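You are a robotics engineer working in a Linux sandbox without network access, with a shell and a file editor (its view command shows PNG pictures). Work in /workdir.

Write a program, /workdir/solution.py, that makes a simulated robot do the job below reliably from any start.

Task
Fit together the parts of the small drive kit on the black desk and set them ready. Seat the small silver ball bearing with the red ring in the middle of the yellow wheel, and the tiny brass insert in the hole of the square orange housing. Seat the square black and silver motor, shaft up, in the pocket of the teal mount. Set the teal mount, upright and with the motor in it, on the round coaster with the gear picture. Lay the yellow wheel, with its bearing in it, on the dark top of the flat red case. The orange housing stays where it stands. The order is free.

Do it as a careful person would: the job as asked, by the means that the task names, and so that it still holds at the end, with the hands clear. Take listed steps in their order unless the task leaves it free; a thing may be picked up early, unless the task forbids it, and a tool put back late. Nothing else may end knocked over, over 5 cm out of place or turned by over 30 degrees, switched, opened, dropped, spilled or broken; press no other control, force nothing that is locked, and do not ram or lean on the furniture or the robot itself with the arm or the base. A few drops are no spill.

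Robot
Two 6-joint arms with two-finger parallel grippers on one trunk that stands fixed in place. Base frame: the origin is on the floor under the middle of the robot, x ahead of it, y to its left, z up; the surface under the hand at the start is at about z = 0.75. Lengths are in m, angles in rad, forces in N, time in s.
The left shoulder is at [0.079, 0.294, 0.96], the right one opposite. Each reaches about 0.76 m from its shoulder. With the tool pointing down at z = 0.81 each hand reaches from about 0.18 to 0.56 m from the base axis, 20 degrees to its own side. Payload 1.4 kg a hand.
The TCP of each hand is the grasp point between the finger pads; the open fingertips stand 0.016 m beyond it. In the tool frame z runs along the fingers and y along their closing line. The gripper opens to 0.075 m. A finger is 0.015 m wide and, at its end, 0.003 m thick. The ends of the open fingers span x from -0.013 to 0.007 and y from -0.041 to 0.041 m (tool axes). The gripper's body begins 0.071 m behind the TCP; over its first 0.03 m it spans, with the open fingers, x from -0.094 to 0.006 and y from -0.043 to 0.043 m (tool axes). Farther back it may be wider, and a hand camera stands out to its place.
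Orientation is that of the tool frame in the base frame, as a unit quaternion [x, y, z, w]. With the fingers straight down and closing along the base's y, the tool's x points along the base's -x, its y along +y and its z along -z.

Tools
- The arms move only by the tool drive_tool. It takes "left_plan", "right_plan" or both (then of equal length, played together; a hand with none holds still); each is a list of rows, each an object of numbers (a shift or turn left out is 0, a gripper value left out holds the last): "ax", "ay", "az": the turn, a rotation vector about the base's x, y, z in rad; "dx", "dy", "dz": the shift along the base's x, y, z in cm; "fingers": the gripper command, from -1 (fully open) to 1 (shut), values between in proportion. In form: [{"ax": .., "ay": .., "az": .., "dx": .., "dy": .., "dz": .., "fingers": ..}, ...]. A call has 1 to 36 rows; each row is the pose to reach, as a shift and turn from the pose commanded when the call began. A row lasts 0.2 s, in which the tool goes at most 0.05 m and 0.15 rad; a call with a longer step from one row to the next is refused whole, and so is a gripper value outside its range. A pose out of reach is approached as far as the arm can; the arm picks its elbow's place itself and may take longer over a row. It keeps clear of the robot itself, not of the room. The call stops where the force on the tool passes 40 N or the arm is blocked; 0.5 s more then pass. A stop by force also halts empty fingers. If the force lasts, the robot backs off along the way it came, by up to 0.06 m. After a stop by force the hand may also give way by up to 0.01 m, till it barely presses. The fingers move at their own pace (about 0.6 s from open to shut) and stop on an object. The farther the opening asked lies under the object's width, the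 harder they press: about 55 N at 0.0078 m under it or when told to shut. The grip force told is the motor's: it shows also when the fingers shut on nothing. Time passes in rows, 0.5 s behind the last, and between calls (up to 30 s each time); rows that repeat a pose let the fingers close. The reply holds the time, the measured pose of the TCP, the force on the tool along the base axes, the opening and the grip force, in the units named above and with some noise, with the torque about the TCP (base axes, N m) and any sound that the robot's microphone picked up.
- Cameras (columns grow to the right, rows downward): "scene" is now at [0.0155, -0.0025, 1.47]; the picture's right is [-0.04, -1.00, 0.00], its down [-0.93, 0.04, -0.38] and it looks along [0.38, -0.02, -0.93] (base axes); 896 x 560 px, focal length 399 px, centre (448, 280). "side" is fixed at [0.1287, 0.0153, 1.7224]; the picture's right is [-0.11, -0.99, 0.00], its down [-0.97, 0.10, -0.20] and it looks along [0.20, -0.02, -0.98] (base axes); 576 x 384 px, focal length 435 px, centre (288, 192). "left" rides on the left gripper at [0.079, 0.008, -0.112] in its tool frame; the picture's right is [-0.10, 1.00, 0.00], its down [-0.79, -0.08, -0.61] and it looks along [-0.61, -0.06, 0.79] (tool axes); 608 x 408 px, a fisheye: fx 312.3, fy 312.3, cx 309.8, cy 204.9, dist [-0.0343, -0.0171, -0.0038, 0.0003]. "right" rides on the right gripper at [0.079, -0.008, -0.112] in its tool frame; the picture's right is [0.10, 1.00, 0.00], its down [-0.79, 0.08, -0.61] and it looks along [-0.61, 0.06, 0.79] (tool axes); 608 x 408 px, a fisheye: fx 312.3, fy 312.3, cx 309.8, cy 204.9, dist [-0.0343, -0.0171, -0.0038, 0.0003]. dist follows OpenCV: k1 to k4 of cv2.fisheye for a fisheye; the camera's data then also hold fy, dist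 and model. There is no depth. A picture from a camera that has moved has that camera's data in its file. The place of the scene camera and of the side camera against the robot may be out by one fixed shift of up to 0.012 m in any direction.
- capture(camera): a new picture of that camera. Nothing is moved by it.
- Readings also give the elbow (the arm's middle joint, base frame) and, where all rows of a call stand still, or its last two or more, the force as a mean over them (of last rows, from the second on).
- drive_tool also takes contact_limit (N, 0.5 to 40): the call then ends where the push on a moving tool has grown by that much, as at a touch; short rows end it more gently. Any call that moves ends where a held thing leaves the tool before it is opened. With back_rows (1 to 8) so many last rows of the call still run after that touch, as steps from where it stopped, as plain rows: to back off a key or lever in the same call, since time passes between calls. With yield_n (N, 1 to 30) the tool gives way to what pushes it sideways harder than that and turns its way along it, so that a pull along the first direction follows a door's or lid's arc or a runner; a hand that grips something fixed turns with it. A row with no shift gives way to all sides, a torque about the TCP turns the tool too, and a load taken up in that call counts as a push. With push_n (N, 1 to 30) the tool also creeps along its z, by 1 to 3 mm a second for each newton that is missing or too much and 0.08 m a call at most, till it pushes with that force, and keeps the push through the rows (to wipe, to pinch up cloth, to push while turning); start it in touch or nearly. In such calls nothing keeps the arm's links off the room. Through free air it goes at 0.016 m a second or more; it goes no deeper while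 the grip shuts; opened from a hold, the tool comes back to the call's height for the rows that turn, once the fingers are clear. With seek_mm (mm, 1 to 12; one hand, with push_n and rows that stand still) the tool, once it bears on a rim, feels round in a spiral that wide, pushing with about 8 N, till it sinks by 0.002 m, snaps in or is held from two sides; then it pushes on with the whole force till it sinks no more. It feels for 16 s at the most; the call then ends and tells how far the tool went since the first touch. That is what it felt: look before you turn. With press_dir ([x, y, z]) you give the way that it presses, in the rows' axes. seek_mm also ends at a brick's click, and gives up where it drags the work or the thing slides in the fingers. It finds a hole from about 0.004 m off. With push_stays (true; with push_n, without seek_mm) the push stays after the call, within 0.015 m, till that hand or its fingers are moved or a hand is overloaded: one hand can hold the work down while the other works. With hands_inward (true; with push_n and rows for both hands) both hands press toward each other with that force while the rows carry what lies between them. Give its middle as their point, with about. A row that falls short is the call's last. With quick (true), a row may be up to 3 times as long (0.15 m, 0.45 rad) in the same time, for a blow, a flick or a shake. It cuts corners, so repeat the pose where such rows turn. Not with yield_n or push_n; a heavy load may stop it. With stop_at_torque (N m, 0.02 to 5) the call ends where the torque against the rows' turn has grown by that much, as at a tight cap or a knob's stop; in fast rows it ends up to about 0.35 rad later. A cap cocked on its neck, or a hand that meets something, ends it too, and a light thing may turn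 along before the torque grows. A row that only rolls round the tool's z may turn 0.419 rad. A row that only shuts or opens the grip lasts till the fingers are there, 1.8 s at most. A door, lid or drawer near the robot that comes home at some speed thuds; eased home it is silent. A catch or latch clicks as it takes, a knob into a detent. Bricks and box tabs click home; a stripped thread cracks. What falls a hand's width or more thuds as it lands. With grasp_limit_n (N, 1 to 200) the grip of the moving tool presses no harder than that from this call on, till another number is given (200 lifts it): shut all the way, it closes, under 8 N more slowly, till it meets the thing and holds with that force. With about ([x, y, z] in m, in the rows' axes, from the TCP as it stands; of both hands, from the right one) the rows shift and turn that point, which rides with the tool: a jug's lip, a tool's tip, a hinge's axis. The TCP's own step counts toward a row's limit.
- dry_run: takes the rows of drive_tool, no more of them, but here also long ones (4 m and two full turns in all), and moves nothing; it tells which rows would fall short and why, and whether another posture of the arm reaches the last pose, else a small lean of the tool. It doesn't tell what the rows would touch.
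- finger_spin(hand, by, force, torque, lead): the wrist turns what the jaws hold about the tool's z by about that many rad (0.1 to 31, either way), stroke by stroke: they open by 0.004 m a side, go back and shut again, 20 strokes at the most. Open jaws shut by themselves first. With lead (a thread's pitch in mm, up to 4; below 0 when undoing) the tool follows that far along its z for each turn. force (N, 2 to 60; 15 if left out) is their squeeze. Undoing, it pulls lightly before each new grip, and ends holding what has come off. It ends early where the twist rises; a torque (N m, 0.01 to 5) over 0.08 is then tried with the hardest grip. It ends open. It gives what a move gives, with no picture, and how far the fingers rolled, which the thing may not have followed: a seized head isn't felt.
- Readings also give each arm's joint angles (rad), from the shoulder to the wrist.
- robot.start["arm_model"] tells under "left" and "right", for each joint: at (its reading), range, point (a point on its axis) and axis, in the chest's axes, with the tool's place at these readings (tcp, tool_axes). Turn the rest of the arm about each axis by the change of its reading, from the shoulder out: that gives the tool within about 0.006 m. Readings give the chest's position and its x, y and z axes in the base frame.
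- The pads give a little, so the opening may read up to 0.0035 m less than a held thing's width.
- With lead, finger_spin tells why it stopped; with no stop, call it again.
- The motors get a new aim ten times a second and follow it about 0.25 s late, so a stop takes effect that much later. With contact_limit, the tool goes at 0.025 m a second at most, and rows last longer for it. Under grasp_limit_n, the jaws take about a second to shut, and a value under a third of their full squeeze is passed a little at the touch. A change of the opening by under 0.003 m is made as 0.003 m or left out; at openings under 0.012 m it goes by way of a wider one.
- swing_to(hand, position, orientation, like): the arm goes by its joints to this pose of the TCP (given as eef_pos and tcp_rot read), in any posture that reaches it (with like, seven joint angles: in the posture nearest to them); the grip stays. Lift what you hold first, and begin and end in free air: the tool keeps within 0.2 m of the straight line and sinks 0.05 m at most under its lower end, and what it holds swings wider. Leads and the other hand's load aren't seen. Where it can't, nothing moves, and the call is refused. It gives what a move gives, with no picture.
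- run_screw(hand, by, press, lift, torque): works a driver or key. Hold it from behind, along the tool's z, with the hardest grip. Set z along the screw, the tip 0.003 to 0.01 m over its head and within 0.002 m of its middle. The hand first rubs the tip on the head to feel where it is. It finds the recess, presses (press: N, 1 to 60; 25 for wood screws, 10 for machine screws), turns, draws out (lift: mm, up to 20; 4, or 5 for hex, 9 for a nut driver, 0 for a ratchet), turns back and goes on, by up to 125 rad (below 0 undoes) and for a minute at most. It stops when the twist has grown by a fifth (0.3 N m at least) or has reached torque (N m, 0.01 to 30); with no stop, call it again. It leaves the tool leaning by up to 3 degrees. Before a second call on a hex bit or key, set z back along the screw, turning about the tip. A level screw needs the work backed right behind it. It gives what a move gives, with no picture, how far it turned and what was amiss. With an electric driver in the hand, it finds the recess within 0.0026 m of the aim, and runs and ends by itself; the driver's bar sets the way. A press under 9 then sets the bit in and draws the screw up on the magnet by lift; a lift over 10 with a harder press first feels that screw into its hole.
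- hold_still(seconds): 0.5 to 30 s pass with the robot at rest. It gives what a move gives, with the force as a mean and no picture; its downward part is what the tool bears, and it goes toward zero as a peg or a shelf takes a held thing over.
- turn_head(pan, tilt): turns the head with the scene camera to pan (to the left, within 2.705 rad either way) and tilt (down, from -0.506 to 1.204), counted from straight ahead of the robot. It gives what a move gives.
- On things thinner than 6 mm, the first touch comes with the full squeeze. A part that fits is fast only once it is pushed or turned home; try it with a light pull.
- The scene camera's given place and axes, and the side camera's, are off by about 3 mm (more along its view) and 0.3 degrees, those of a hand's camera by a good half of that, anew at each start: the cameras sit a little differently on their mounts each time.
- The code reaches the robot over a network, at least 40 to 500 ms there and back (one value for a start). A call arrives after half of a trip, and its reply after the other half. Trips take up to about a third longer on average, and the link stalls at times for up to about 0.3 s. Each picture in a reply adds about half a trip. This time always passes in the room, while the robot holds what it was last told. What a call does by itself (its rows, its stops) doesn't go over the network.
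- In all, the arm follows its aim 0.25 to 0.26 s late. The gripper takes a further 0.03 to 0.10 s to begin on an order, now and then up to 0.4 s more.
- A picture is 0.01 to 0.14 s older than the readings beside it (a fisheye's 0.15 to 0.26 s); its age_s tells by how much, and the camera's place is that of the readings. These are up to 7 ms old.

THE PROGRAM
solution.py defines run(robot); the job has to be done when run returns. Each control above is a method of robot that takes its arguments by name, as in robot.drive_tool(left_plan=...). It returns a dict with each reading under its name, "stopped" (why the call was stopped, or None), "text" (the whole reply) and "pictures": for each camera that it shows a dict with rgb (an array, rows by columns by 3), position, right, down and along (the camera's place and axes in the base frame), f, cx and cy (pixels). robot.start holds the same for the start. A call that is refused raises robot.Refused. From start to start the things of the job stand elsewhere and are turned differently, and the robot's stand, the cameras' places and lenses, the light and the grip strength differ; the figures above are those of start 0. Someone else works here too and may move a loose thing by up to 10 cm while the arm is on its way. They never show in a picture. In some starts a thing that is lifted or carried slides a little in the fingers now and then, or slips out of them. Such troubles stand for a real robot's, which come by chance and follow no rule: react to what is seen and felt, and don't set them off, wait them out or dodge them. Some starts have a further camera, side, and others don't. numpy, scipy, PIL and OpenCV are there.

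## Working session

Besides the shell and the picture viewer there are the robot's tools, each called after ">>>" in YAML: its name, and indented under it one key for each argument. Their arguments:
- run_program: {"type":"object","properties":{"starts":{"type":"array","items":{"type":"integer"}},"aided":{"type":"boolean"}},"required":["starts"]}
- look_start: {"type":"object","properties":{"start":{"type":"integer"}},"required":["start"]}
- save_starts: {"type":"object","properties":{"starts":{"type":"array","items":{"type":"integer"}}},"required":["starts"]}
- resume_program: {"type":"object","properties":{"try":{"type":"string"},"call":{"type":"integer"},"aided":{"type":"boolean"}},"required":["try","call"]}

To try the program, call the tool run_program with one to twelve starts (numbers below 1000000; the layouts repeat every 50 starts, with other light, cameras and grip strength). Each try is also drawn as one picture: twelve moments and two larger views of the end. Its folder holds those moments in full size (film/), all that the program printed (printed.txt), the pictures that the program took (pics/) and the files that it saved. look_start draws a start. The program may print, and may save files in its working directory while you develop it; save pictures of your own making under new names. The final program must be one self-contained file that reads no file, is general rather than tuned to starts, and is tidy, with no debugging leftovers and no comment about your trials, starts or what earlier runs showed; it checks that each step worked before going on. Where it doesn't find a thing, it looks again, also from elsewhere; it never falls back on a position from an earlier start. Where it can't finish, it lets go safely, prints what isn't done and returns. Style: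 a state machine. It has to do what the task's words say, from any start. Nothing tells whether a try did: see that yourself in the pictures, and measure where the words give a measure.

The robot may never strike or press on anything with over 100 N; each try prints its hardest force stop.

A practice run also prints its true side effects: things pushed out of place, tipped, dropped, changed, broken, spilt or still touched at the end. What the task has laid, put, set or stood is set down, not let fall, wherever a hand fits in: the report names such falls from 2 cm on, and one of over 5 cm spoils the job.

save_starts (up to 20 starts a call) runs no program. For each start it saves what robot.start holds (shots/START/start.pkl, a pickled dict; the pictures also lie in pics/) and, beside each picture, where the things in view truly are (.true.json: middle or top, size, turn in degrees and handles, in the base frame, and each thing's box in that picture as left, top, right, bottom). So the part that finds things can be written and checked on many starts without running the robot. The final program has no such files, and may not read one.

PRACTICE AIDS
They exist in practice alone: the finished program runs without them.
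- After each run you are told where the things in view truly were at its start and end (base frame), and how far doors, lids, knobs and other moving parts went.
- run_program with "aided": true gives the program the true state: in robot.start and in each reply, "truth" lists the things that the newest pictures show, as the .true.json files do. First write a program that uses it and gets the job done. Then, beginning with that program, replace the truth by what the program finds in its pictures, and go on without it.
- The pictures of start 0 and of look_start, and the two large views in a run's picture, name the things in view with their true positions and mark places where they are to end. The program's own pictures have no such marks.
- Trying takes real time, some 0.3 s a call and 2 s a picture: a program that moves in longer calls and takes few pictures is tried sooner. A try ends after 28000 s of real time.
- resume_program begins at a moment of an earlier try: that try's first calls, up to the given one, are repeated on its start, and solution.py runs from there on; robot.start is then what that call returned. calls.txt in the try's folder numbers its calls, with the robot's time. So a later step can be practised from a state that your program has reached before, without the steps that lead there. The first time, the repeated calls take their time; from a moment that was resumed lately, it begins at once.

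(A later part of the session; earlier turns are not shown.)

```bash
cd /workdir && cat src/e_world.py
```

```text
# ------------------------------------------------------------------- what is where (filter)

LOST = "lost"


class World:
    """A Kalman filter over the poses of the things and the errors of the hands and cameras.

    A thing's pose is kept in the frame of its parent: the room (None), a hand or another
    thing; the parent of a thing that has to be searched for is LOST. Jacobians give the twist
    (velocity at the origin, turn) for a change of the state.
    """

    DRIFT = np.array([2.5 * MM] * 3 + [0.005] * 3)
    BACKLASH = np.array([1.2, 0.6, 0.6, 1.0, 1.0, 2.0]) * 1e-3
    FIXED_CAMERA = [7 * MM] * 3 + [0.006] * 3
    HAND = [0.035] * 6 + [5 * MM] * 3 + list(DRIFT)

    def __init__(self, arms):
        self.arms = arms
        spreads = {"scene": self.FIXED_CAMERA, "side": self.FIXED_CAMERA, "left": self.HAND, "right": self.HAND,
                   **{name: [0.0] * 6 for name in SHAPES}}
        ends = np.cumsum([len(spread) for spread in spreads.values()])
        self.slots = {name: np.arange(end - len(spreads[name]), end) for name, end in zip(spreads, ends)}
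        self.state = np.zeros(ends[-1])
        self.covariance = np.diag(np.concatenate(list(spreads.values())) ** 2)
        self.local, self.parent = {}, dict.fromkeys(SHAPES, LOST)
        self.last_look = {side: arm.home for side, arm in arms.items()}

    # Poses.

    @staticmethod
    def lever(axes, place):
        return np.block([[axes, skew(place) @ axes], [np.zeros((3, 3)), axes]])

    def hand(self, side, q):
        """The true tool poses for joint readings."""
        error = self.state[self.slots[side]]
        pose = self.arms[side].forward(q + error[:6])[0]
        return frame(turn(error[12:]) @ pose[..., :3, :3], pose[..., :3, 3] + pose[..., :3, :3] @ error[6:9] + error[9:12])

    def joints(self, side, poses, start=None):
        """The joint readings for true tool poses, and by how much they miss them."""
        error = self.state[self.slots[side]]
        axes = turn(-error[12:]) @ poses[..., :3, :3]
        return self.arms[side].inverse(frame(axes, poses[..., :3, 3] - axes @ error[6:9] - error[9:12]), error[:6], start)

    def locate(self, name):
        """The pose of a thing or hand in the base frame, and its Jacobian."""
        jacobian = np.zeros((6, len(self.state)))
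        if name is None:
            return np.eye(4), jacobian
        slot = self.slots[name]
        if name in SIDES:
            q = self.arms[name].q
            pose, rates = self.hand(name, q), self.arms[name].forward(q + self.state[slot[:6]])[1]
            jacobian[:, slot] = self.lever(np.eye(3), pose[:3, 3]) @ np.c_[rates, np.pad(pose[:3, :3], ((0, 3), (0, 0))), np.eye(6)]
            return pose, jacobian
        base, jacobian = self.locate(self.parent[name])
        pose = base @ self.corrected(self.local[name], slot)
        jacobian[:, slot] = self.lever(base[:3, :3], pose[:3, 3])
        return pose, jacobian

    def corrected(self, pose, slot):
        return frame(turn(self.state[slot[3:]]) @ pose[:3, :3], pose[:3, 3] + self.state[slot[:3]])

    def pose(self, name):
        return self.locate(name)[0]

    def relative(self, name, to):
        return np.linalg.inv(self.pose(to)) @ self.pose(name)

    def aim_camera(self, view):
        """Gives the view its true pose and what the robot hides in it; returns the Jacobian."""
        if view.camera in SIDES:
            pose, jacobian = self.locate(view.camera)
            view.pose = pose @ self.arms[view.camera].mount
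            view.blocks = self.fingers(view.camera) + [(PALM_SOLID, pose)]
            return jacobian
        slot, jacobian = self.slots[view.camera], np.zeros((6, len(self.state)))
        view.pose = self.corrected(view.told, slot)
        view.blocks = view.blocks or [block for side in SIDES for block in self.limbs(side) + self.fingers(side)]
        jacobian[:, slot] = self.lever(np.eye(3), view.eye)
        return jacobian

    def fingers(self, side):
        arm, pose = self.arms[side], self.pose(side)
        return [(solid, shifted(pose, pose[:3, :3] @ (arm.finger_shift + [0, sign * arm.opening / 2, 0])))
                for solid, sign in zip(FINGER_SOLIDS, (1, -1))]

    def limbs(self, side):
        pivots = self.arms[side].forward(self.arms[side].q)[2]
        links = [Solid((pivots[ends, None] + 0.04 * CUBE).reshape(-1, 3)) for ends in ([1, 2], [2, 3], [3, 4, 5])]
        return [(link, np.eye(4)) for link in links] + [(HAND_SOLID, self.pose(side))]

    def family(self, name):
        """The thing or hand with all that rides on it."""
        return [name] + [member for child, parent in self.parent.items() if parent == name for member in self.family(child)]

    def known(self):
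        return [name for root in (None, *SIDES) for name in self.family(root)[1:]]

    def solids(self, but=()):
        poses = {name: self.pose(name) for name in self.known() if name not in but}
        return [(solid, pose) for name, pose in poses.items() for solid in SHAPES[name].solids]

    # Changes.

    def put(self, name, local, spread, parent=None):
        """Starts a thing afresh at a pose in its parent's frame."""
        slot = self.slots[name]
        self.local[name], self.parent[name] = local, parent
        self.state[slot] = self.covariance[slot] = self.covariance[:, slot] = 0
        self.loosen(name, spread)

    def loosen(self, name, spread):
        slot = self.slots[name]
        self.covariance[slot, slot] += np.square(spread)

    def attach(self, name, parent):
        """Lets a thing ride on another parent from now on."""
        (pose, jacobian), (base, base_jacobian) = self.locate(name), self.locate(parent)
        slot, change = self.slots[name], np.eye(len(self.state))
        change[slot] = np.linalg.solve(self.lever(base[:3, :3], pose[:3, 3]), jacobian - base_jacobian)
        self.covariance = change @ self.covariance @ change.T
        self.local[name], self.parent[name], self.state[slot] = np.linalg.inv(base) @ pose, parent, 0

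    def drift(self, side):
        """A hand's error wanders as it moves from one picture to the next."""
        pose, rates, _ = self.arms[side].forward(self.arms[side].q)
        way = np.linalg.norm((pose - self.last_look[side])[:3, 3]) + 0.1 * np.linalg.norm(turn_between(self.last_look[side], pose))
        slot, kept = self.slots[side][9:], math.exp(-way / 0.8)
        self.state[slot] *= kept
        self.covariance[slot] *= kept
        self.covariance[:, slot] *= kept
        self.covariance[np.ix_(slot, slot)] += np.diag(self.DRIFT ** 2 * (1 - kept ** 2)) + rates * self.BACKLASH ** 2 @ rates.T
        self.last_look[side] = pose

    def posterior(self, prior, information, pull):
        """The state and covariance after measurements that were linearised at the present state."""
        covariance = np.linalg.solve(np.eye(len(prior)) + self.covariance @ information, self.covariance)
        return prior + covariance @ (pull + information @ (self.state - prior)), (covariance + covariance.T) / 2

    # Matching models to a picture.

    def setting(self, name, pose):
        """What may hide a thing at this pose, and the conditions that its edges go by."""
        host, family = HOSTS.get(name), self.family(name)
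        at_host = host in self.known() and np.hypot(*(pose - self.pose(host))[:2, 3]) < 14 * MM
        return (self.solids([name] + [host] * int(at_host) + family * (self.parent[name] == LOST)),
                ["at" if at_host else "apart"] + ["empty"] * (len(family) == 1))

    def outline(self, view, name):
        pose = self.pose(name)
        return view.outline(SHAPES[name], pose, *self.setting(name, pose))

    def match(self, view, name, pose, reach, yaws):
        """Slides and turns a thing's outline; gives the score, the shift in pixels and the turn."""
        shape, best = SHAPES[name], (0.0, np.zeros(2), 0.0)
        size = shape.radius * view.scale(pose[:3, 3])
        blur, setting = 0.9 if reach < 6 or size < 30 else 1.8, self.setting(name, pose)
        for yaw in yaws:
            outline = view.outline(shape, pose @ upright(np.zeros(3), yaw), *setting)
            if len(outline.index) >= 10 and outline.share > 0.3:
                score, shift = view.slide(shape, outline, reach, blur)
                best = max(best, (score, shift, yaw), key=lambda found: found[0])
        return best

    def match_all(self, view, covariance):
        """Each thing's best match near where it is expected, as weighted measurements."""
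        camera, found = self.aim_camera(view), {}
        for name in self.known():
            pose, jacobian = self.locate(name)
            middle = pose[:3, 3] + pose[:3, 2] * SHAPES[name].top
            rows = np.vstack([view.jacobian(middle[None])[0] @ np.c_[np.eye(3), -skew(middle)],
                              np.r_[0, 0, 0, pose[:3, 2]]]) @ (jacobian - camera)
            spread = np.sqrt(np.diag(rows @ covariance @ rows.T))
            count = min(3, int(2.5 * spread[2] / 0.07)) if SHAPES[name].period else 0
            score, shift, yaw = self.match(view, name, pose, 3.5 * spread[:2].max() + 3, 0.07 * np.arange(-count, count + 1))
            if score > 0.45:
                weight = np.array([1 / 1.2, 1 / 1.2, 1 / 0.04 if count else 0])
                found[name] = (rows * weight[:, None], np.r_[shift, yaw] * weight)
        return found

    def agreeing(self, found, prior):
        """Drops matches until the rest agree with each other and with the filter."""
        def misfit(names):
            if not names:
                return 0.0
            rows, offsets = (np.concatenate(column) for column in zip(*(found[name] for name in names)))
            offsets = offsets + rows @ (self.state - prior)
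            return offsets @ np.linalg.solve(rows @ self.covariance @ rows.T + np.eye(len(rows)), offsets)

        names = list(found)
        while names:
            fewer = min(([name for name in names if name != out] for out in names), key=misfit)
            if misfit(names) - misfit(fewer) < 18:
                break
            names = fewer
        return names

    def measure(self, view, name, camera, reach):
        """What a thing's edges tell the filter, and the share of them that lie where expected."""
        shape, outline = SHAPES[name], self.outline(view, name)
        if len(outline.index) < 8:
            return 0.0, 0.0, 0.0
        offset, strength = view.edges(shape, outline, reach)
        slope = np.einsum("ni,nij->nj", outline.normals, view.jacobian(outline.points))
        groups = shape.group[outline.index, None] == np.arange(len(shape.edges))
        swell = groups * np.hypot(0.15, 0.1 * MM * np.linalg.norm(slope, axis=1, keepdims=True))
        rows = np.c_[slope, np.cross(outline.points, slope), swell, 0.15 * outline.normals, offset]
        weight = strength ** 2 / (strength ** 2 + 25) / 0.5 ** 2 / (1 + (offset / (0.35 * reach)) ** 2)
        sums = rows.T * weight @ rows
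        bias = sums[6:-1]
        sums = sums - bias.T @ np.linalg.solve(bias[:, 6:-1] + np.eye(len(bias)), bias)
        jacobian = self.locate(name)[1] - camera
        return (jacobian.T @ sums[:6, :6] @ jacobian, jacobian.T @ sums[:6, -1],
                np.mean((strength > 0) & (np.abs(offset) < 1)))

    def observe(self, view):
        """Updates the filter from a picture. Tells for each thing in plain view if it was there."""
        if view.camera in SIDES:
            arm = self.arms[view.camera]
            arm.q = arm.inverse(view.told @ np.linalg.inv(arm.mount), start=arm.q)[0]
            self.drift(arm.side)
        prior, covariance = self.state.copy(), self.covariance
        for _ in range(2):
            found = self.match_all(view, covariance)
            seen = self.agreeing(found, prior)
            rows = [found[name] for name in seen]
            self.state, covariance = self.posterior(prior, sum((a.T @ a for a, _ in rows), 0 * covariance),
                                                    sum((a.T @ b for a, b in rows), 0 * prior))
        for reach in (3.5, 2.5, 2, 2):
            camera = self.aim_camera(view)
            fits = {name: self.measure(view, name, camera, reach) for name in seen}
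            if reach == 2:
                seen = [name for name in seen if fits[name][2] > 0.4]
            self.state, covariance = self.posterior(prior, sum((fits[name][0] for name in seen), 0 * covariance),
                                                    sum((fits[name][1] for name in seen), 0 * prior))
        self.covariance = covariance
        self.aim_camera(view)
        return {name: name in seen for name in self.known() if name in seen or self.outline(view, name).share > 0.6}

    def search(self, view, name, centre, reach, wrong=()):
        """The best score and pose for a thing that stands on the level of centre, within reach."""
        shape, best = SHAPES[name], (0.0, None)
        yaws = np.arange(0, shape.period, 0.2) if shape.period else [0.0]
        blobs = [(place, merit) for place, merit in view.blobs(shape, centre, reach, self.solids(self.family(name)))
                 if all(np.linalg.norm(place - other) > 15 * MM for other in wrong)]
        for place, merit in blobs[:8]:
            pose = upright(place)
            for slack, trials in ((0.5 * shape.radius, yaws), (0, (-0.07, 0, 0.07) if shape.period else yaws)):
                score, shift, yaw = self.match(view, name, pose, 3 + slack * view.scale(place), trials)
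                rates = view.jacobian(pose[None, :3, 3] + UP * shape.top)[0, :, :2]
                pose = shifted(pose, np.r_[np.linalg.solve(rates, shift), 0]) @ upright(np.zeros(3), yaw)
            best = max(best, (score * merit * view.tint(shape, pose), pose), key=lambda found: found[0])
        return best
```

```bash
cd /workdir && cat src/f_plan.py src/g_job.py
```

```text
# ------------------------------------------------------------------------------ planning

Plan = namedtuple("Plan", "cost side tilt heading")


def approach_opening(part):
    return min(OPEN, GRIPS[part].width + 20 * MM)


def release_opening(part):
    return GRIPS[part].width + 12 * MM


def keyed(step):
    """Whether the part goes into its host at quarter turns only."""
    return step.seat < step.mouth and SHAPES[step.part].period > 0


class Planner:
    """Chooses hands, tilts, headings and ways that are in reach and clear of everything.

    A hold is the pose of the tool in the frame of the part that it grips.
    """

    TILTS = np.radians([0, 8, 15, 20, 25, 30, 34, 38, -10, -20])
    HEADINGS = np.radians(np.arange(-180, 180, 15))
    QUARTERS = np.arange(4) * math.pi / 2
    PLATE_FRONT, PLATE_TOP = 0.16, 0.93
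    HEADROOM = DESK + 0.08

    def __init__(self, world):
        self.world = world
        self.back = math.inf

    def grasp(self, side, foot, heading, tilt, tips):
        """Tool poses that grip an upright part with the lowest fingertip corner tips over its foot."""
        axes = tool_axes(heading, tilt)
        tip = foot + UP * (tips + TIP_HALF * abs(math.sin(tilt)))
        return frame(axes, tip - axes @ (TIP + self.world.arms[side].finger_shift))

    def target(self, step):
        return shifted(self.world.pose(step.host), step.spot)

    def release_height(self, side, step, hold):
        """The height of the part's foot in its host when it is seated or the fingertips are down."""
        tips = mapped(hold, TIP + self.world.arms[side].finger_shift)[0, 2] - TIP_HALF * abs(hold[2, 0])
        return max(step.seat, step.mouth - tips)

    def clearance(self, side, q, poses, opening, but, load=None):
        """The least gap between the hand with its load and the things, the desk and the robot."""
        arm = self.world.arms[side]
        points = mapped(poses, both_fingers(FINGER_SKIN, opening) + arm.finger_shift)
        if load is not None:
            points = np.concatenate([points, load], 1)
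        balls = np.concatenate([mapped(poses, HAND_BALLS[:, :3]), arm.forward(q)[2][:, 3:5]], 1)
        radii = np.r_[HAND_BALLS[:, 3], 0.05, 0.04]
        x, z = balls[..., 0], balls[..., 2]
        room = np.minimum.reduce([z - DESK, np.maximum(x - self.PLATE_FRONT, z - self.PLATE_TOP),
                                  np.maximum(self.back - x, self.HEADROOM - z)])
        gap = (room - radii).min(1)
        points, radii = np.concatenate([points, balls], 1), np.r_[np.zeros(points.shape[1]), radii]
        for solid, pose in self.world.solids(but):
            gap = np.minimum(gap, (solid.distance(pose, points) - radii).min(1))
        return gap

    def costs(self, side, poses, opening, but, load=None):
        """How awkward each pose is; inf where it is out of reach or in collision."""
        arm = self.world.arms[side]
        q, miss = self.world.joints(side, poses)
        margin = np.minimum(q - arm.low, arm.high - q).min(1)
        gap = self.clearance(side, q, poses, opening, but, load)
        cost = (10 * np.maximum(0, 0.15 - margin) + 100 * np.maximum(0, 12 * MM - gap)
                + 0.05 * q[:, 5] ** 2 + 0.3 * np.maximum(0, 1 - q[:, 2]) ** 2)
        return np.where((miss < 0.5 * MM) & (margin > 0.02) & (gap > 1.5 * MM), cost, np.inf)

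    def placing(self, side, step, hold):
        """The cost and the part's yaw of the best way to put it in place with this hold."""
        target, but, costs = self.target(step), self.world.family(step.part) + [step.host], []
        yaws = yaw_of(target) + self.QUARTERS if keyed(step) else self.HEADINGS
        for height in (self.release_height(side, step, hold), step.mouth + 15 * MM):
            poses = upright(target[:3, 3] + UP * height, yaws)
            costs.append(self.costs(side, poses @ hold, release_opening(step.part), but, mapped(poses, SHAPES[step.part].base)))
        costs = np.maximum(*costs)
        return costs.min(), yaws[costs.argmin()]

    def plan(self, step):
        """The least awkward way to pick the part for a step, or None."""
        part, square = self.world.pose(step.part), SHAPES[step.part].period > 0
        headings = yaw_of(part) + self.QUARTERS if square else self.HEADINGS
        best = Plan(math.inf, None, None, None)
        for tilt in self.TILTS:
            for side in SIDES:
                if abs(tilt) >= best.cost:
                    continue
                poses = self.grasp(side, part[:3, 3], headings, tilt, GRIPS[step.part].tips)
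                costs = abs(tilt) + np.maximum(*(self.costs(side, shifted(poses, rise * UP), approach_opening(step.part), ())
                                                 for rise in (0, 35 * MM)))
                for k in np.argsort(costs)[:1 + square]:
                    if costs[k] < best.cost:
                        cost = costs[k] + self.placing(side, step, np.linalg.inv(part) @ poses[k])[0]
                        if cost < best.cost:
                            best = Plan(cost, side, tilt, headings[k])
        return best if best.side else None

    def to_desk(self, part, near):
        """A step that takes the part to the nearest roomy spot on the desk."""
        spots = np.array([(x, y, DESK) for x in np.arange(0.3, 0.5, 0.01) for y in np.arange(-0.2, 0.2, 0.01)])
        room = np.min([solid.distance(pose, spots + 4 * MM * UP) for solid, pose in self.world.solids(self.world.family(part))], 0)
        merit = 4 * np.minimum(room, SHAPES[part].radius + 35 * MM) - np.linalg.norm(spots - near, axis=1)
        return Step(part, None, 0.0, 0.0, 3 * MM, tuple(spots[merit.argmax()]))

    def route(self, side, part, goal):
        """A low, clear way for the held part to the tool pose goal, as a list of corners, or None."""
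        arm, start = self.world.arms[side], self.world.pose(side)
        load, but = mapped(self.world.relative(part, side), SHAPES[part].base), self.world.family(part)
        across = np.cross(UP, (goal - start)[:3, 3])
        across /= np.linalg.norm(across) + 1e-9
        swing = wrapped(yaw_of(goal) - yaw_of(start))
        if abs(swing) > 1.5 and swing * (self.world.joints(side, goal)[0][5] - arm.q[5]) < 0:
            swing -= math.copysign(2 * math.pi, swing)
        for rise in np.array([0, 8, 16, 30, 45, 65]) * MM:
            end = shifted(goal, rise * UP)
            begin = shifted(start, (end - start)[2, 3] * UP)
            for aside in (0, 0.05, -0.05, 0.1, -0.1):
                middle = frame(turn(swing / 2 * UP) @ begin[:3, :3], (begin + end)[:3, 3] / 2 + aside * across)
                poses = np.vstack([between(begin, middle, 14), between(middle, end, 14)])
                q, miss = self.world.joints(side, poses)
                gap = self.clearance(side, q, poses, arm.opening, but, mapped(poses, load))
                if miss.max() < 3 * MM and gap.min() > 9 * MM:
                    return [begin, middle, end]
        return None


# ------------------------------------------------------------------------------- the job

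class Job:
    """The state machine. Each state is a method that returns the next state."""

    PARK = {"left": (0.25, 0.42, 0.98), "right": (0.25, -0.42, 0.98)}
    WORK_CENTRE, WORK_REACH = np.array([0.45, 0.0, DESK]), 0.36
    MIDDLE = np.array([0.38, 0.0, DESK])
    HEAD_TILT = 1.05
    HOVER = 85 * MM
    FOUND = (4 * MM, 4 * MM, 0, 0, 0, 0.08)
    PRESS_FORCES = (28, 32, 32)
    TRIES, LOWERINGS, STOPS = 8, 5, 12

    def __init__(self, robot):
        self.robot = robot
        self.arms = {side: Arm(robot, side) for side in SIDES}
        self.world = World(self.arms)
        self.planner = Planner(self.world)
        self.cameras = list(robot.start["pictures"])
        self.checked, self.parked, self.shifted = set(), set(), set()
        self.wrong = {name: [] for name in SHAPES}
        self.tries = dict.fromkeys(GRIPS, 0)
        self.step = self.plan = self.arm = self.view = self.yaw = None
        self.lowerings = self.presses = self.stops = 0

    def run(self):
        state = self.begin
        while state:
            try:
                state = state()
            except (Stopped, self.robot.Refused):
                self.stops += 1
                state = self.recover if self.stops < 2 * self.STOPS else self.report

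    # Knowing.

    def undone(self):
        return [step for step in STEPS if step.part not in self.checked or self.world.parent[step.part] != step.host]

    def missing(self):
        return [name for name in SHAPES if self.world.parent[name] == LOST]

    def held(self):
        return self.step is not None and self.world.parent[self.step.part] in SIDES

    def gripping(self):
        return -4.5 * MM < self.arm.opening - GRIPS[self.step.part].width < 2 * MM

    def hand(self):
        return self.world.pose(self.arm.side)

    def hold(self):
        return self.world.relative(self.arm.side, self.step.part)

    def in_target(self):
        """The part's foot against the middle of the place that it goes to."""
        return (self.world.pose(self.step.part) - self.planner.target(self.step))[:3, 3]

    # Seeing.

    def look(self, camera=None, picture=None):
        """Takes in a picture; tells for each thing in plain view whether it is where it was."""
        camera = camera or self.arm.side
        self.view = View(camera, picture or self.robot.capture(camera=camera)["pictures"][camera])
        if camera in SIDES and len(self.world.family(camera)) == 1:
            self.arms[camera].find_fingers(self.view)
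        for name in self.world.family(None)[1:]:
            if self.world.parent[name] is None:
                self.world.loosen(name, (0.1 * MM, 0.1 * MM, 0, 0, 0, 0.002))
        return self.world.observe(self.view)

    def find(self, name, levels):
        """Searches the last picture for a thing, on levels given by their centre and reach."""
        score, pose = max((self.world.search(self.view, name, *level, self.wrong[name]) for level in levels), key=lambda found: found[0])
        if score > 0.45:
            self.world.put(name, pose, self.FOUND)
        return score > 0.45

    def find_near(self, name):
        """Searches the last picture round the place where a thing was."""
        found = self.find(name, [(np.r_[self.world.pose(name)[:2, 3], DESK], 0.13)])
        return found and self.world.observe(self.view).get(name)

    def scan(self, camera):
        """Takes a picture and searches it for whatever is missing or no longer in its place."""
        sight = self.look(camera)
        moved = [name for name, there in sight.items() if not there and self.world.parent[name] not in (*SIDES, HOSTS.get(name, LOST))]
        found = [self.find(name, [(self.WORK_CENTRE, self.WORK_REACH)]) for name in SHAPES if name in moved + self.missing()]
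        if any(found):
            self.world.observe(self.view)

    def viewpoints(self):
        """Brings one camera after another to bear on the desk."""
        if "side" in self.cameras:
            yield "side"
        for pan, tilt in ((0.4, 1.1), (-0.4, 1.1), (0.0, self.HEAD_TILT)):
            self.robot.turn_head(pan=pan, tilt=tilt)
            yield "scene"
        for side, sign in zip(SIDES, (1, -1)):
            for x, y, tilt in ((0.3, 0.2, 0), (0.43, 0.2, 0.35), (0.43, 0.04, 0.35), (0.3, 0.04, 0)):
                self.travel(self.arms[side], frame(tool_axes(0, tilt), (x, sign * y, DESK + 0.13)), OPEN)
                yield side
            self.park()

    # Moving.

    def travel(self, arm, goal, opening=None):
        """A free move above all the things, straight in the joints."""
        target = self.world.joints(arm.side, goal)[0]
        count = 3 + math.ceil(np.abs(target - arm.q).max() / 0.09)
        share = (1 - np.cos(np.arange(1, count + 1) / count * math.pi)) / 2
        self.parked.discard(arm.side)
        arm.follow(arm.q + share[:, None] * (target - arm.q), opening)

    def glide(self, *corners, pace=15 * MM):
        """A move along straight lines that starts and ends gently."""
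        corners = [self.hand(), *corners]
        lengths = [np.linalg.norm((b - a)[:3, 3]) + 0.15 * np.linalg.norm(turn_between(a, b)) for a, b in zip(corners, corners[1:])]
        poses = np.vstack([between(a, b, 1 + int(length / (0.5 * MM))) for a, b, length in zip(corners, corners[1:], lengths)])
        count = 2 + math.ceil(sum(lengths) / pace)
        share = (1 - np.cos(np.arange(1, count + 1) / count * math.pi)) / 2
        self.arm.follow(self.world.joints(self.arm.side, poses[np.rint(share * (len(poses) - 1)).astype(int)], self.arm.q)[0])

    def error(self, goal):
        """The way from the fingertips, or the held part's foot, to their place at a goal."""
        point = np.linalg.inv(self.hold())[:3, 3] if self.held() else TIP
        return mapped(goal, point)[0] - mapped(self.hand(), point)[0]

    def steer(self, goal, play, slack):
        """Comes to a goal from above, to within play sideways and slack in height."""
        goal = self.world.hand(self.arm.side, self.world.joints(self.arm.side, goal, self.arm.q)[0])
        glides, before = 0, np.zeros(3)
        for _ in range(10):
            error, angle = self.error(goal), np.linalg.norm(turn_between(self.hand(), goal))
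            aside = np.hypot(*error[:2])
            if glides < 2 and (np.linalg.norm(error) > 12 * MM or angle > 0.04 or error[2] > 1.5 * slack):
                self.glide(shifted(goal, max(0, 5 * MM - 1.5 * slack) * UP))
                glides += 1
            elif aside < play and error[2] > -slack:
                return
            else:
                stuck = np.abs(error - before) < 0.3 * np.abs(before)
                shift = np.r_[error[:2] * max(1, 0.8 * MM / aside) * (aside > play / 2), min(0, error[2])]
                self.arm.nudge(shift + stuck * np.clip(0.7 * shift, -1.5 * MM, 1.5 * MM))
                before = error

    def rise(self, height):
        """Goes straight up until the fingertips are that high over the desk."""
        hand = self.hand()
        lack = DESK + height - mapped(hand, TIP)[0, 2]
        if lack > 2 * MM:
            self.glide(shifted(hand, lack * UP))

    def park(self):
        for side in SIDES:
            if side not in self.parked:
                self.arm = self.arms[side]
                self.rise(self.HOVER)
                self.travel(self.arm, frame(tool_axes(0, 0), self.PARK[side]), OPEN)
                self.parked.add(side)

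    def over_part(self, height):
        """The tool pose that grips the part, raised by height."""
        part, heading = self.world.pose(self.step.part), self.plan.heading
        if SHAPES[self.step.part].period:
            heading += wrapped(yaw_of(part) - heading, math.pi / 2)
        return self.planner.grasp(self.arm.side, part[:3, 3] + height * UP, heading, self.plan.tilt, GRIPS[self.step.part].tips)

    def over_host(self, height):
        """The tool pose that holds the part upright with its foot that high in the host."""
        target, yaw = self.planner.target(self.step), self.yaw
        if keyed(self.step):
            yaw += wrapped(yaw_of(target) - yaw, math.pi / 2)
        return upright(target[:3, 3] + height * UP, yaw) @ self.hold()

    def on_part(self, height):
        """The tool pose whose lowest fingertip edge is that high over the middle of the part's top."""
        axes, part = tool_axes(yaw_of(self.hand()), self.plan.tilt), self.step.part
        edge = TIP + self.arm.finger_shift + [TIP_HALF * np.clip(self.plan.tilt / 0.15, -1, 1), 0, 0]
        return frame(axes, self.world.pose(part)[:3, 3] + (SHAPES[part].top + height) * UP - axes @ edge)

    # States.

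    def begin(self):
        """Finds the things, and learns from the first pictures where the hands truly are."""
        for side in SIDES:
            self.look(side, self.robot.start["pictures"][side])
        self.robot.turn_head(pan=0.0, tilt=self.HEAD_TILT)
        return self.survey

    def survey(self):
        """With the hands out of the way, finds whatever is new or has been moved."""
        self.park()
        self.scan("scene")
        return self.look_around if self.missing() else self.choose

    def look_around(self):
        """Searches from other viewpoints; at last it doubts the places that it has ruled out."""
        for camera in self.viewpoints():
            self.scan(camera)
            if not self.missing():
                break
        self.park()
        self.robot.turn_head(pan=0.0, tilt=self.HEAD_TILT)
        doubted = [name for name in self.missing() if self.wrong[name]]
        for name in doubted:
            self.wrong[name].clear()
        return self.survey if doubted else self.choose

    def choose(self):
        """Takes the first step whose turn has come; a thing that no hand can serve is shifted first."""
        known, undone = self.world.known(), self.undone()
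        if not known or self.stops > self.STOPS:
            return self.report
        if self.planner.back == math.inf:
            self.planner.back = max(self.world.pose(name)[0, 3] for name in known) + 0.045
        due = [step for step in undone if step.part in known and step.host in known and self.tries[step.part] < self.TRIES
               and all(other.host != step.part for other in undone)]
        detours = (self.planner.to_desk(name, self.MIDDLE) for step in due for name in step[:2]
                   if name in GRIPS and name not in self.shifted)
        for step in itertools.chain(due, detours):
            self.step, self.plan = step, self.planner.plan(step)
            if self.plan:
                self.tries[step.part] += 1
                if step.host is None:
                    self.shifted.add(step.part)
                return self.approach
        return self.report

    def approach(self):
        """Comes down on the part, picture by picture."""
        if self.plan.side != self.arm.side:
            self.park()
        self.arm, part = self.arms[self.plan.side], self.step.part
        self.travel(self.arm, self.over_part(self.HOVER - GRIPS[part].tips), OPEN)
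        if not self.look().get(part):
            return self.miss
        self.arm.grip(approach_opening(part))
        top = SHAPES[part].top - GRIPS[part].tips
        for height, play in ((top + 30 * MM, 4 * MM), (top + 7 * MM, 2 * MM)):
            self.steer(self.over_part(height), play, 3 * MM)
            if not self.look().get(part):
                return self.miss
        for _ in range(3):
            self.steer(self.over_part(0), 1.2 * MM, 0.7 * MM)
            self.look()
            if np.linalg.norm(self.error(self.over_part(0)) * [1, 1, 1.5]) < 2 * MM:
                break
        return self.grasp

    def miss(self):
        """The part is not where it was seen: searches round that place from above."""
        part = self.step.part
        place = self.world.pose(part)[:3, 3]
        self.rise(self.HOVER)
        self.arm.grip(OPEN)
        if self.look().get(part) or self.find_near(part):
            self.scan("scene")
            return self.choose
        self.wrong[part].append(place)
        self.world.parent[part] = LOST
        return self.survey

    def grasp(self):
        """Shuts the fingers, which centre the part, and notes how it sits in them."""
        part, arm = self.step.part, self.arm
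        arm.grip(0)
        if not self.gripping():
            arm.grip(approach_opening(part))
            return self.miss
        self.world.attach(part, arm.side)
        self.world.local[part][1, 3] = arm.finger_shift[1]
        self.world.loosen(part, (0.5 * MM, 1 * MM, 0.2 * MM, 0.02, 0.01, 0.03))
        self.checked.discard(part)
        self.lowerings = 0
        self.look()
        arm.load = sum(GRIPS[name].weight for name in self.world.family(part))
        self.glide(shifted(self.hand(), 14 * MM * UP), pace=6 * MM)
        return self.carry

    def carry(self):
        """Takes the part on a low way to just over its place."""
        step = self.step
        self.look()
        self.scan("scene")
        cost, self.yaw = self.planner.placing(self.arm.side, step, self.hold())
        route = cost < math.inf and self.planner.route(self.arm.side, step.part, self.over_host(step.mouth + 14 * MM))
        if not route:
            return self.put_down
        self.steer(route[0], 6 * MM, 2 * MM)
        self.glide(*route[1:])
        return self.align

    def align(self):
        """Brings the part's foot right over the mouth, picture by picture."""
        step = self.step
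        for gap in (8, 4, 2, 2, 2, 2):
            sight = self.look()
            if step.host and not sight.get(step.host):
                return self.miss_host
            offset = self.in_target()
            if np.hypot(*offset[:2]) < step.play and offset[2] < step.mouth + 2 * MM + 2 * step.play:
                break
            self.steer(self.over_host(step.mouth + gap * MM), step.play * max(0.9, gap / 3), max(1, gap / 4) * MM)
        return self.lower

    def miss_host(self):
        """The host is not where it was seen: searches for it with the part in hand."""
        host, place = self.step.host, self.world.pose(self.step.host)[:3, 3]
        self.lowerings += 1
        if not self.find_near(host):
            self.scan("scene")
        if self.lowerings < self.LOWERINGS and np.linalg.norm(self.world.pose(host)[:3, 3] - place) > 1 * MM:
            return self.carry
        return self.put_down

    def lower(self):
        """Lets the part down till it bears lightly; if it stays on the rim, feels round or tries again."""
        step, arm = self.step, self.arm
        height = self.planner.release_height(arm.side, step, self.hold())
        enough = height + np.clip((step.mouth - height) / 2, 1.5 * MM, 3 * MM)
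        arm.nudge((height - self.in_target()[2] - 6 * MM) * UP)
        for remedy in (lambda: arm.nudge(-5 * MM * UP - 2 * self.in_target() * (1 - UP)), lambda: arm.wiggle(4 * MM), None):
            self.look()
            if self.in_target()[2] < enough:
                return self.release
            if remedy:
                remedy()
        self.lowerings += 1
        if step.host is None:
            return self.release
        self.glide(self.over_host(step.mouth + 14 * MM))
        return self.align if self.lowerings < self.LOWERINGS else self.put_down

    def put_down(self):
        """Turns to a spot on the desk, when the part can't be put in place as it is held."""
        part = self.step.part
        if self.step.host is None:
            self.step = self.step._replace(spot=(*self.world.pose(part)[:2, 3], DESK))
            self.yaw = yaw_of(self.world.pose(part))
            return self.align
        self.step = self.planner.to_desk(part, self.world.pose(part)[:3, 3])
        return self.carry

    def release(self):
        """Lets go and draws the fingers up past the part's top."""
        step, arm = self.step, self.arm
        if keyed(step):
            arm.press(10)
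        arm.grip(release_opening(step.part))
        arm.load = 0.0
        self.world.attach(step.part, step.host)
        self.world.loosen(step.part, (1 * MM, 1 * MM, 1 * MM, 0.03, 0.03, 0.03))
        self.glide(shifted(self.hand(), 20 * MM * UP), pace=8 * MM)
        self.presses = 0
        return self.check

    def check(self):
        """Sees whether the part is home, is to be pressed further or has gone astray."""
        step, fit = self.step, self.step.seat < self.step.mouth
        local = self.world.relative(step.part, step.host)
        if fit:
            self.world.put(step.part, upright((0, 0, step.seat + 1 * MM), yaw_of(local)),
                           (0.35 * MM, 0.35 * MM, 3 * MM, 0.04, 0.04, 0.05), step.host)
            if step.host in GRIPS:
                self.world.loosen(step.host, (1 * MM, 1 * MM, 0, 0, 0, 0.03))
        else:
            self.world.put(step.part, upright((*local[:2, 3], step.spot[2] + step.seat), yaw_of(local)),
                           (2 * MM, 2 * MM, 0.5 * MM, 0.02, 0.02, 0.05), step.host)
        seen, offset = self.look().get(step.part), self.in_target()
        home = seen and offset[2] < step.seat + 1.3 * MM and np.hypot(*offset[:2]) < 8 * MM
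        if step.part in PUSH_FITS and fit and self.presses < len(self.PRESS_FORCES) and not (home and self.presses):
            return self.press
        if home:
            self.checked.add(step.part)
            return self.survey
        return self.stray

    def press(self):
        """Presses the part home with the fingertips."""
        step, arm = self.step, self.arm
        self.rise(step.mouth + SHAPES[step.part].top + 6 * MM)
        arm.grip(PUSH_FITS[step.part])
        self.steer(self.on_part(3 * MM), 1 * MM, 1.5 * MM)
        self.look()
        self.steer(self.on_part(1.5 * MM), 1 * MM, 1.5 * MM)
        arm.nudge((self.error(self.on_part(0))[2] - 4 * MM) * UP)
        arm.press(self.PRESS_FORCES[self.presses])
        self.presses += 1
        self.glide(shifted(self.hand(), 16 * MM * UP), pace=8 * MM)
        arm.grip(release_opening(step.part) + 10 * MM)
        return self.check

    def stray(self):
        """The part has left the fingers out of its place: searches the desk and the tops near by."""
        part = self.step.part
        place = self.world.pose(part)[:3, 3]
        self.world.parent[part], self.arm.load = LOST, 0.0
        self.rise(max(self.HOVER - 20 * MM, place[2] - DESK + SHAPES[part].top + 15 * MM))
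        self.arm.grip(OPEN)
        self.look()
        tops = [(self.world.pose(name)[:3, 3] + SHAPES[name].top * UP, SHAPES[name].radius) for name in self.world.known()
                if SHAPES[name].radius > SHAPES[part].radius]
        if self.find(part, [(np.r_[place[:2], DESK], 0.1)] + [top for top in tops if np.linalg.norm(top[0] - place) < 0.12]):
            self.world.loosen(part, (0, 0, 2 * MM, 0, 0, 0))
            self.world.observe(self.view)
        return self.survey

    def recover(self):
        """After a move that ended early: sees if the part is still held and draws back."""
        if self.held():
            self.arm.grip(0)
            if not self.gripping():
                return self.stray
        self.glide(shifted(self.hand(), 20 * MM * UP))
        if not self.held():
            return self.survey
        return self.put_down if self.stops > self.STOPS else self.carry

    def report(self):
        undone = self.undone()
        for step in undone:
            print(f"Not done: the {step.part} is not {'in' if step.seat < step.mouth else 'on'} the {step.host}.")
        if not undone:
            print("The kit is fitted together and set ready.")
        return None


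def run(robot):
    Job(robot).run()
```

```bash
cd /workdir && cat devtail.py build.py replay.py show.py; ls; diff <(python build.py; cat prog.py) solution.py | head -5
```

```text
import pickle as _pk, traceback as _tb, time as _time
_run = run
class _Rec:
    def __init__(s, robot):
        s._r = robot; s.start = robot.start; s.Refused = robot.Refused; s._log = [('start', {}, s._strip(robot.start))]
    def _strip(s, o):
        o = dict(o)
        if o.get('pictures'): o['pictures'] = {c: dict(p, rgb=cv2.imencode('.png', p['rgb'])[1]) for c, p in o['pictures'].items()}
        return o
    def __getattr__(s, n):
        def f(**kw):
            try: o = getattr(s._r, n)(**kw)
            except s._r.Refused as e:
                s._log.append((n, kw, {'refused': str(e)})); raise
            s._log.append((n, kw, s._strip(o))); return o
        return f
def run(robot):
    r = _Rec(robot)
    try: _run(r)
    except Exception: _tb.print_exc()
    finally: _pk.dump(r._log, open('log.pkl', 'wb'))
import glob,sys
s=''.join(open(f).read() for f in sorted(glob.glob('src/[a-z]_*.py'))).rstrip()+'\n'
open('prog.py','w').write(s)
if 'final' not in sys.argv: s+='\n\n'+open('devtail.py').read()
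open('solution.py' if len(sys.argv)>1 else '/dev/null','w').write(s)
"""replay.py RUNDIR [verbosity] [from call] [to call]: replays a logged run through the run's own solution.py (or --new: prog.py)"""
import sys,pickle,cv2,numpy as np,types,time
np.set_printoptions(precision=1,suppress=True,linewidth=220)
TN={'wheel':'idler wheel','housing':'sensor housing','mount':'motor mount','coaster':'coaster','case':'memory card case','bearing':'ball bearing','insert':'threaded insert','motor':'stepper motor'}
class End(BaseException): pass
class Fake:
    class Refused(Exception): pass
    def __init__(s,d):
        s.log=pickle.load(open(d+'/log.pkl','rb')); s.k=0; s.truth={}; s.start=s.un(s.log[0][2]); s.last=s.start; s.stop=10**9; s.hook=None
    def un(s,o):
        o=dict(o)
        if o.get('pictures'): o['pictures']={c:dict(p,rgb=cv2.imdecode(p['rgb'],1)) for c,p in o['pictures'].items()}
        for t in o.get('truth',[]): s.truth[t['name']]=t
        return o
    def __getattr__(s,n):
        def f(**kw):
            s.k+=1
            if s.k>=len(s.log) or s.k>s.stop: raise End()
            m,_,o=s.log[s.k]
            if m!=n: print('DIVERGED',s.k,m,n); raise End()
            if 'refused' in o: print('REFUSED',o['refused']); raise s.Refused(o['refused'])
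            if n!='capture': s.last=o
            if o.get('stopped'): print('   STOPPED',s.k,o['stopped'])
            return s.un(o)
        return f
def module(d,new=False):
    src=open('prog.py' if new else d+'/solution.py').read().split('import pickle as _pk')[0]
    M=types.ModuleType('M'); sys.modules['M']=M; exec(compile(src,'prog.py' if new else d+'/solution.py','exec'),M.__dict__); return M
def overlay(M,W,v,z=2):
    im=cv2.resize(v.rgb[...,::-1].astype(np.uint8),None,fx=z,fy=z,interpolation=cv2.INTER_CUBIC)
    for n in W.local:
        o=W.outline(v,n,W.pose(n),W.solids([n]))
        if len(o.index)<2: continue
        off,st=v.edges(M.SHAPES[n],o,2)
        for u,a,b in zip(o.pixels,off,st): cv2.circle(im,tuple(np.rint(((u+.5)*z-.5)*8).astype(int)),9,(0,255,0) if b>0 and abs(a)<.8 else (255,0,255),-1,cv2.LINE_AA,3)
    return im
def replay(d,verb=1,a=0,b=10**9,new=False,onlook=None):
    M=module(d,new); F=Fake(d); F.stop=b; J=M.Job(F); W=J.world
    def say(l,*x):
        if verb>=l and F.k>=a: print(*x)
    import inspect,re
    src=open('prog.py' if new else d+'/solution.py').read(); states=re.findall(r'    def (\w+)\(self\)',src.split('# States.')[1].split('\ndef run')[0])
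    for n in states:
        def wrap(n,f):
            def g():
                say(0,f'[{F.k} t={F.last["clock"]:.0f}] {n}',J.step.part if J.step else '',(J.plan.side,*np.degrees([J.plan.tilt,J.plan.pick,J.plan.place]).round().tolist(),round(float(J.plan.cost),2)) if n=='approach' else '')
                return f()
            g.__name__=n
            return g
        setattr(J,n,wrap(n,getattr(J,n)))
    look=J.look
    def lk(*x,**k):
        s=look(*x,**k); t=f'   {F.k} {J.view.camera[:5]} '+' '.join((n[:3] if ok else '!'+n[:3].upper()) for n,ok in s.items())
        if J.step and J.view.camera in M.SIDES and J.step.part in W.local and J.step.host in W.local:
            p,h=J.step.part,J.step.host; sd=J.view.camera; H=W.pose(sd); tip=M.mapped(H,M.TIP+J.arms[sd].finger_shift)[0]
            Rh=M.turn(M.yaw_of(H)*M.UP)
            if W.parent[p]==sd or W.parent[p]==h:
                L=W.relative(p,sd); P=W.pose(p); t+=f' | part-host {(P[:3,3]-W.pose(h)[:3,3])@Rh*1000} lean {np.degrees(P[:3,2]@Rh)[:2]}'
                if W.parent[p]==sd: t+=f' inhand {(L[:3,3]-J.arms[sd].finger_shift)*1000} w {J.arms[sd].opening*1000:.1f}'
                if TN[p] in F.truth and TN[h] in F.truth: t+=f' TRUE {(np.array(F.truth[TN[p]]["centre"])-[*F.truth[TN[h]]["centre"][:2],.75])@Rh*1000}'
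            else: t+=f' | tip-part {(tip-W.pose(p)[:3,3])@Rh*1000} fs {J.arms[sd].finger_shift*1000}'
        say(1,t)
        if onlook and F.k>=a: onlook(M,J,F,s)
        return s
    J.look=lk
    for arm in J.arms.values():
        def wrap(arm,f):
            def g(path,*x,**k):
                p0=arm.forward(arm.q)[0]; f(path,*x,**k); e=arm.forward(arm.q)[0]; g=arm.forward(np.array(path[-1]))[0]
                say(2,f'      {F.k} mv{len(path)} d{(g-p0)[:3,3]*1000} err{(M.mapped(e,M.TIP)-M.mapped(g,M.TIP))[0]*1000} dq{(np.array(path[-1])-arm.q)*1000} F{np.array(F.last.get(arm.side+"_mean force",[0]))}'+('' if k.get('free',True) else ' contact'))
            return g
        arm.follow=wrap(arm,arm.follow)
    try: J.run()
    except End: pass
    return M,J,F
if __name__=='__main__':
    A=[x for x in sys.argv[1:] if x!='--new']
    replay(A[0],*map(int,A[1:]),new='--new' in sys.argv)
"""show.py RUNDIR calls,.. [radius] [--new] [--raw]: crops round the fingertips with the fitted model"""
import sys; from replay import *; from z import *
A=[x for x in sys.argv[1:] if not x.startswith('--')]
ks=[int(x) for x in A[1].split(',')]; r=int(A[2]) if len(A)>2 else 70; ims={}
def on(M,J,F,s):
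    if F.k in ks:
        v=J.view; z=1 if r==0 else 3
        im=overlay(M,J.world,v,z) if '--raw' not in sys.argv else cv2.resize(v.rgb[...,::-1].astype(np.uint8),None,fx=z,fy=z,interpolation=cv2.INTER_CUBIC)
        if r:
            c=v.project(M.mapped(J.world.pose(v.camera),M.TIP)[0])*z; im=cv2.copyMakeBorder(im,600,600,600,600,0); x,y=int(c[0])+600,int(c[1])+600
            im=cv2.resize(im[y-r*z:y+r*z,x-r*z:x+r*z],(450,450),interpolation=cv2.INTER_AREA)
        else: im=cv2.resize(im,(608,408))
        cv2.putText(im,str(F.k),(4,18),0,.6,(255,255,255),1); ims[F.k]=im
replay(A[0],-1,0,max(ks),'--new' in sys.argv,on)
grid(list(ims.values()),min(len(ims),4 if r else 3),'v/a.png')
V.pkl
a6.py
ba.py
build.py
cal.py
cam.py
dev.py
devtail.py
e1.py
e2.py
e3.py
em.py
em2.py
exp.sh
fing.py
j2.py
j3.py
j4.py
j5.py
j6.py
joints.py
kin.py
pics
prog.py
replay.py
runs
shots
show.py
solution.py
src
src_old007
start0
t2.py
t3.py
t4.py
t5.py
t6.py
t_search.py
tr.py
v
vis.py
x1.py
x2.py
z.py
1407a1408,1430
> 
> 
> import pickle as _pk, traceback as _tb, time as _time
> _run = run
```

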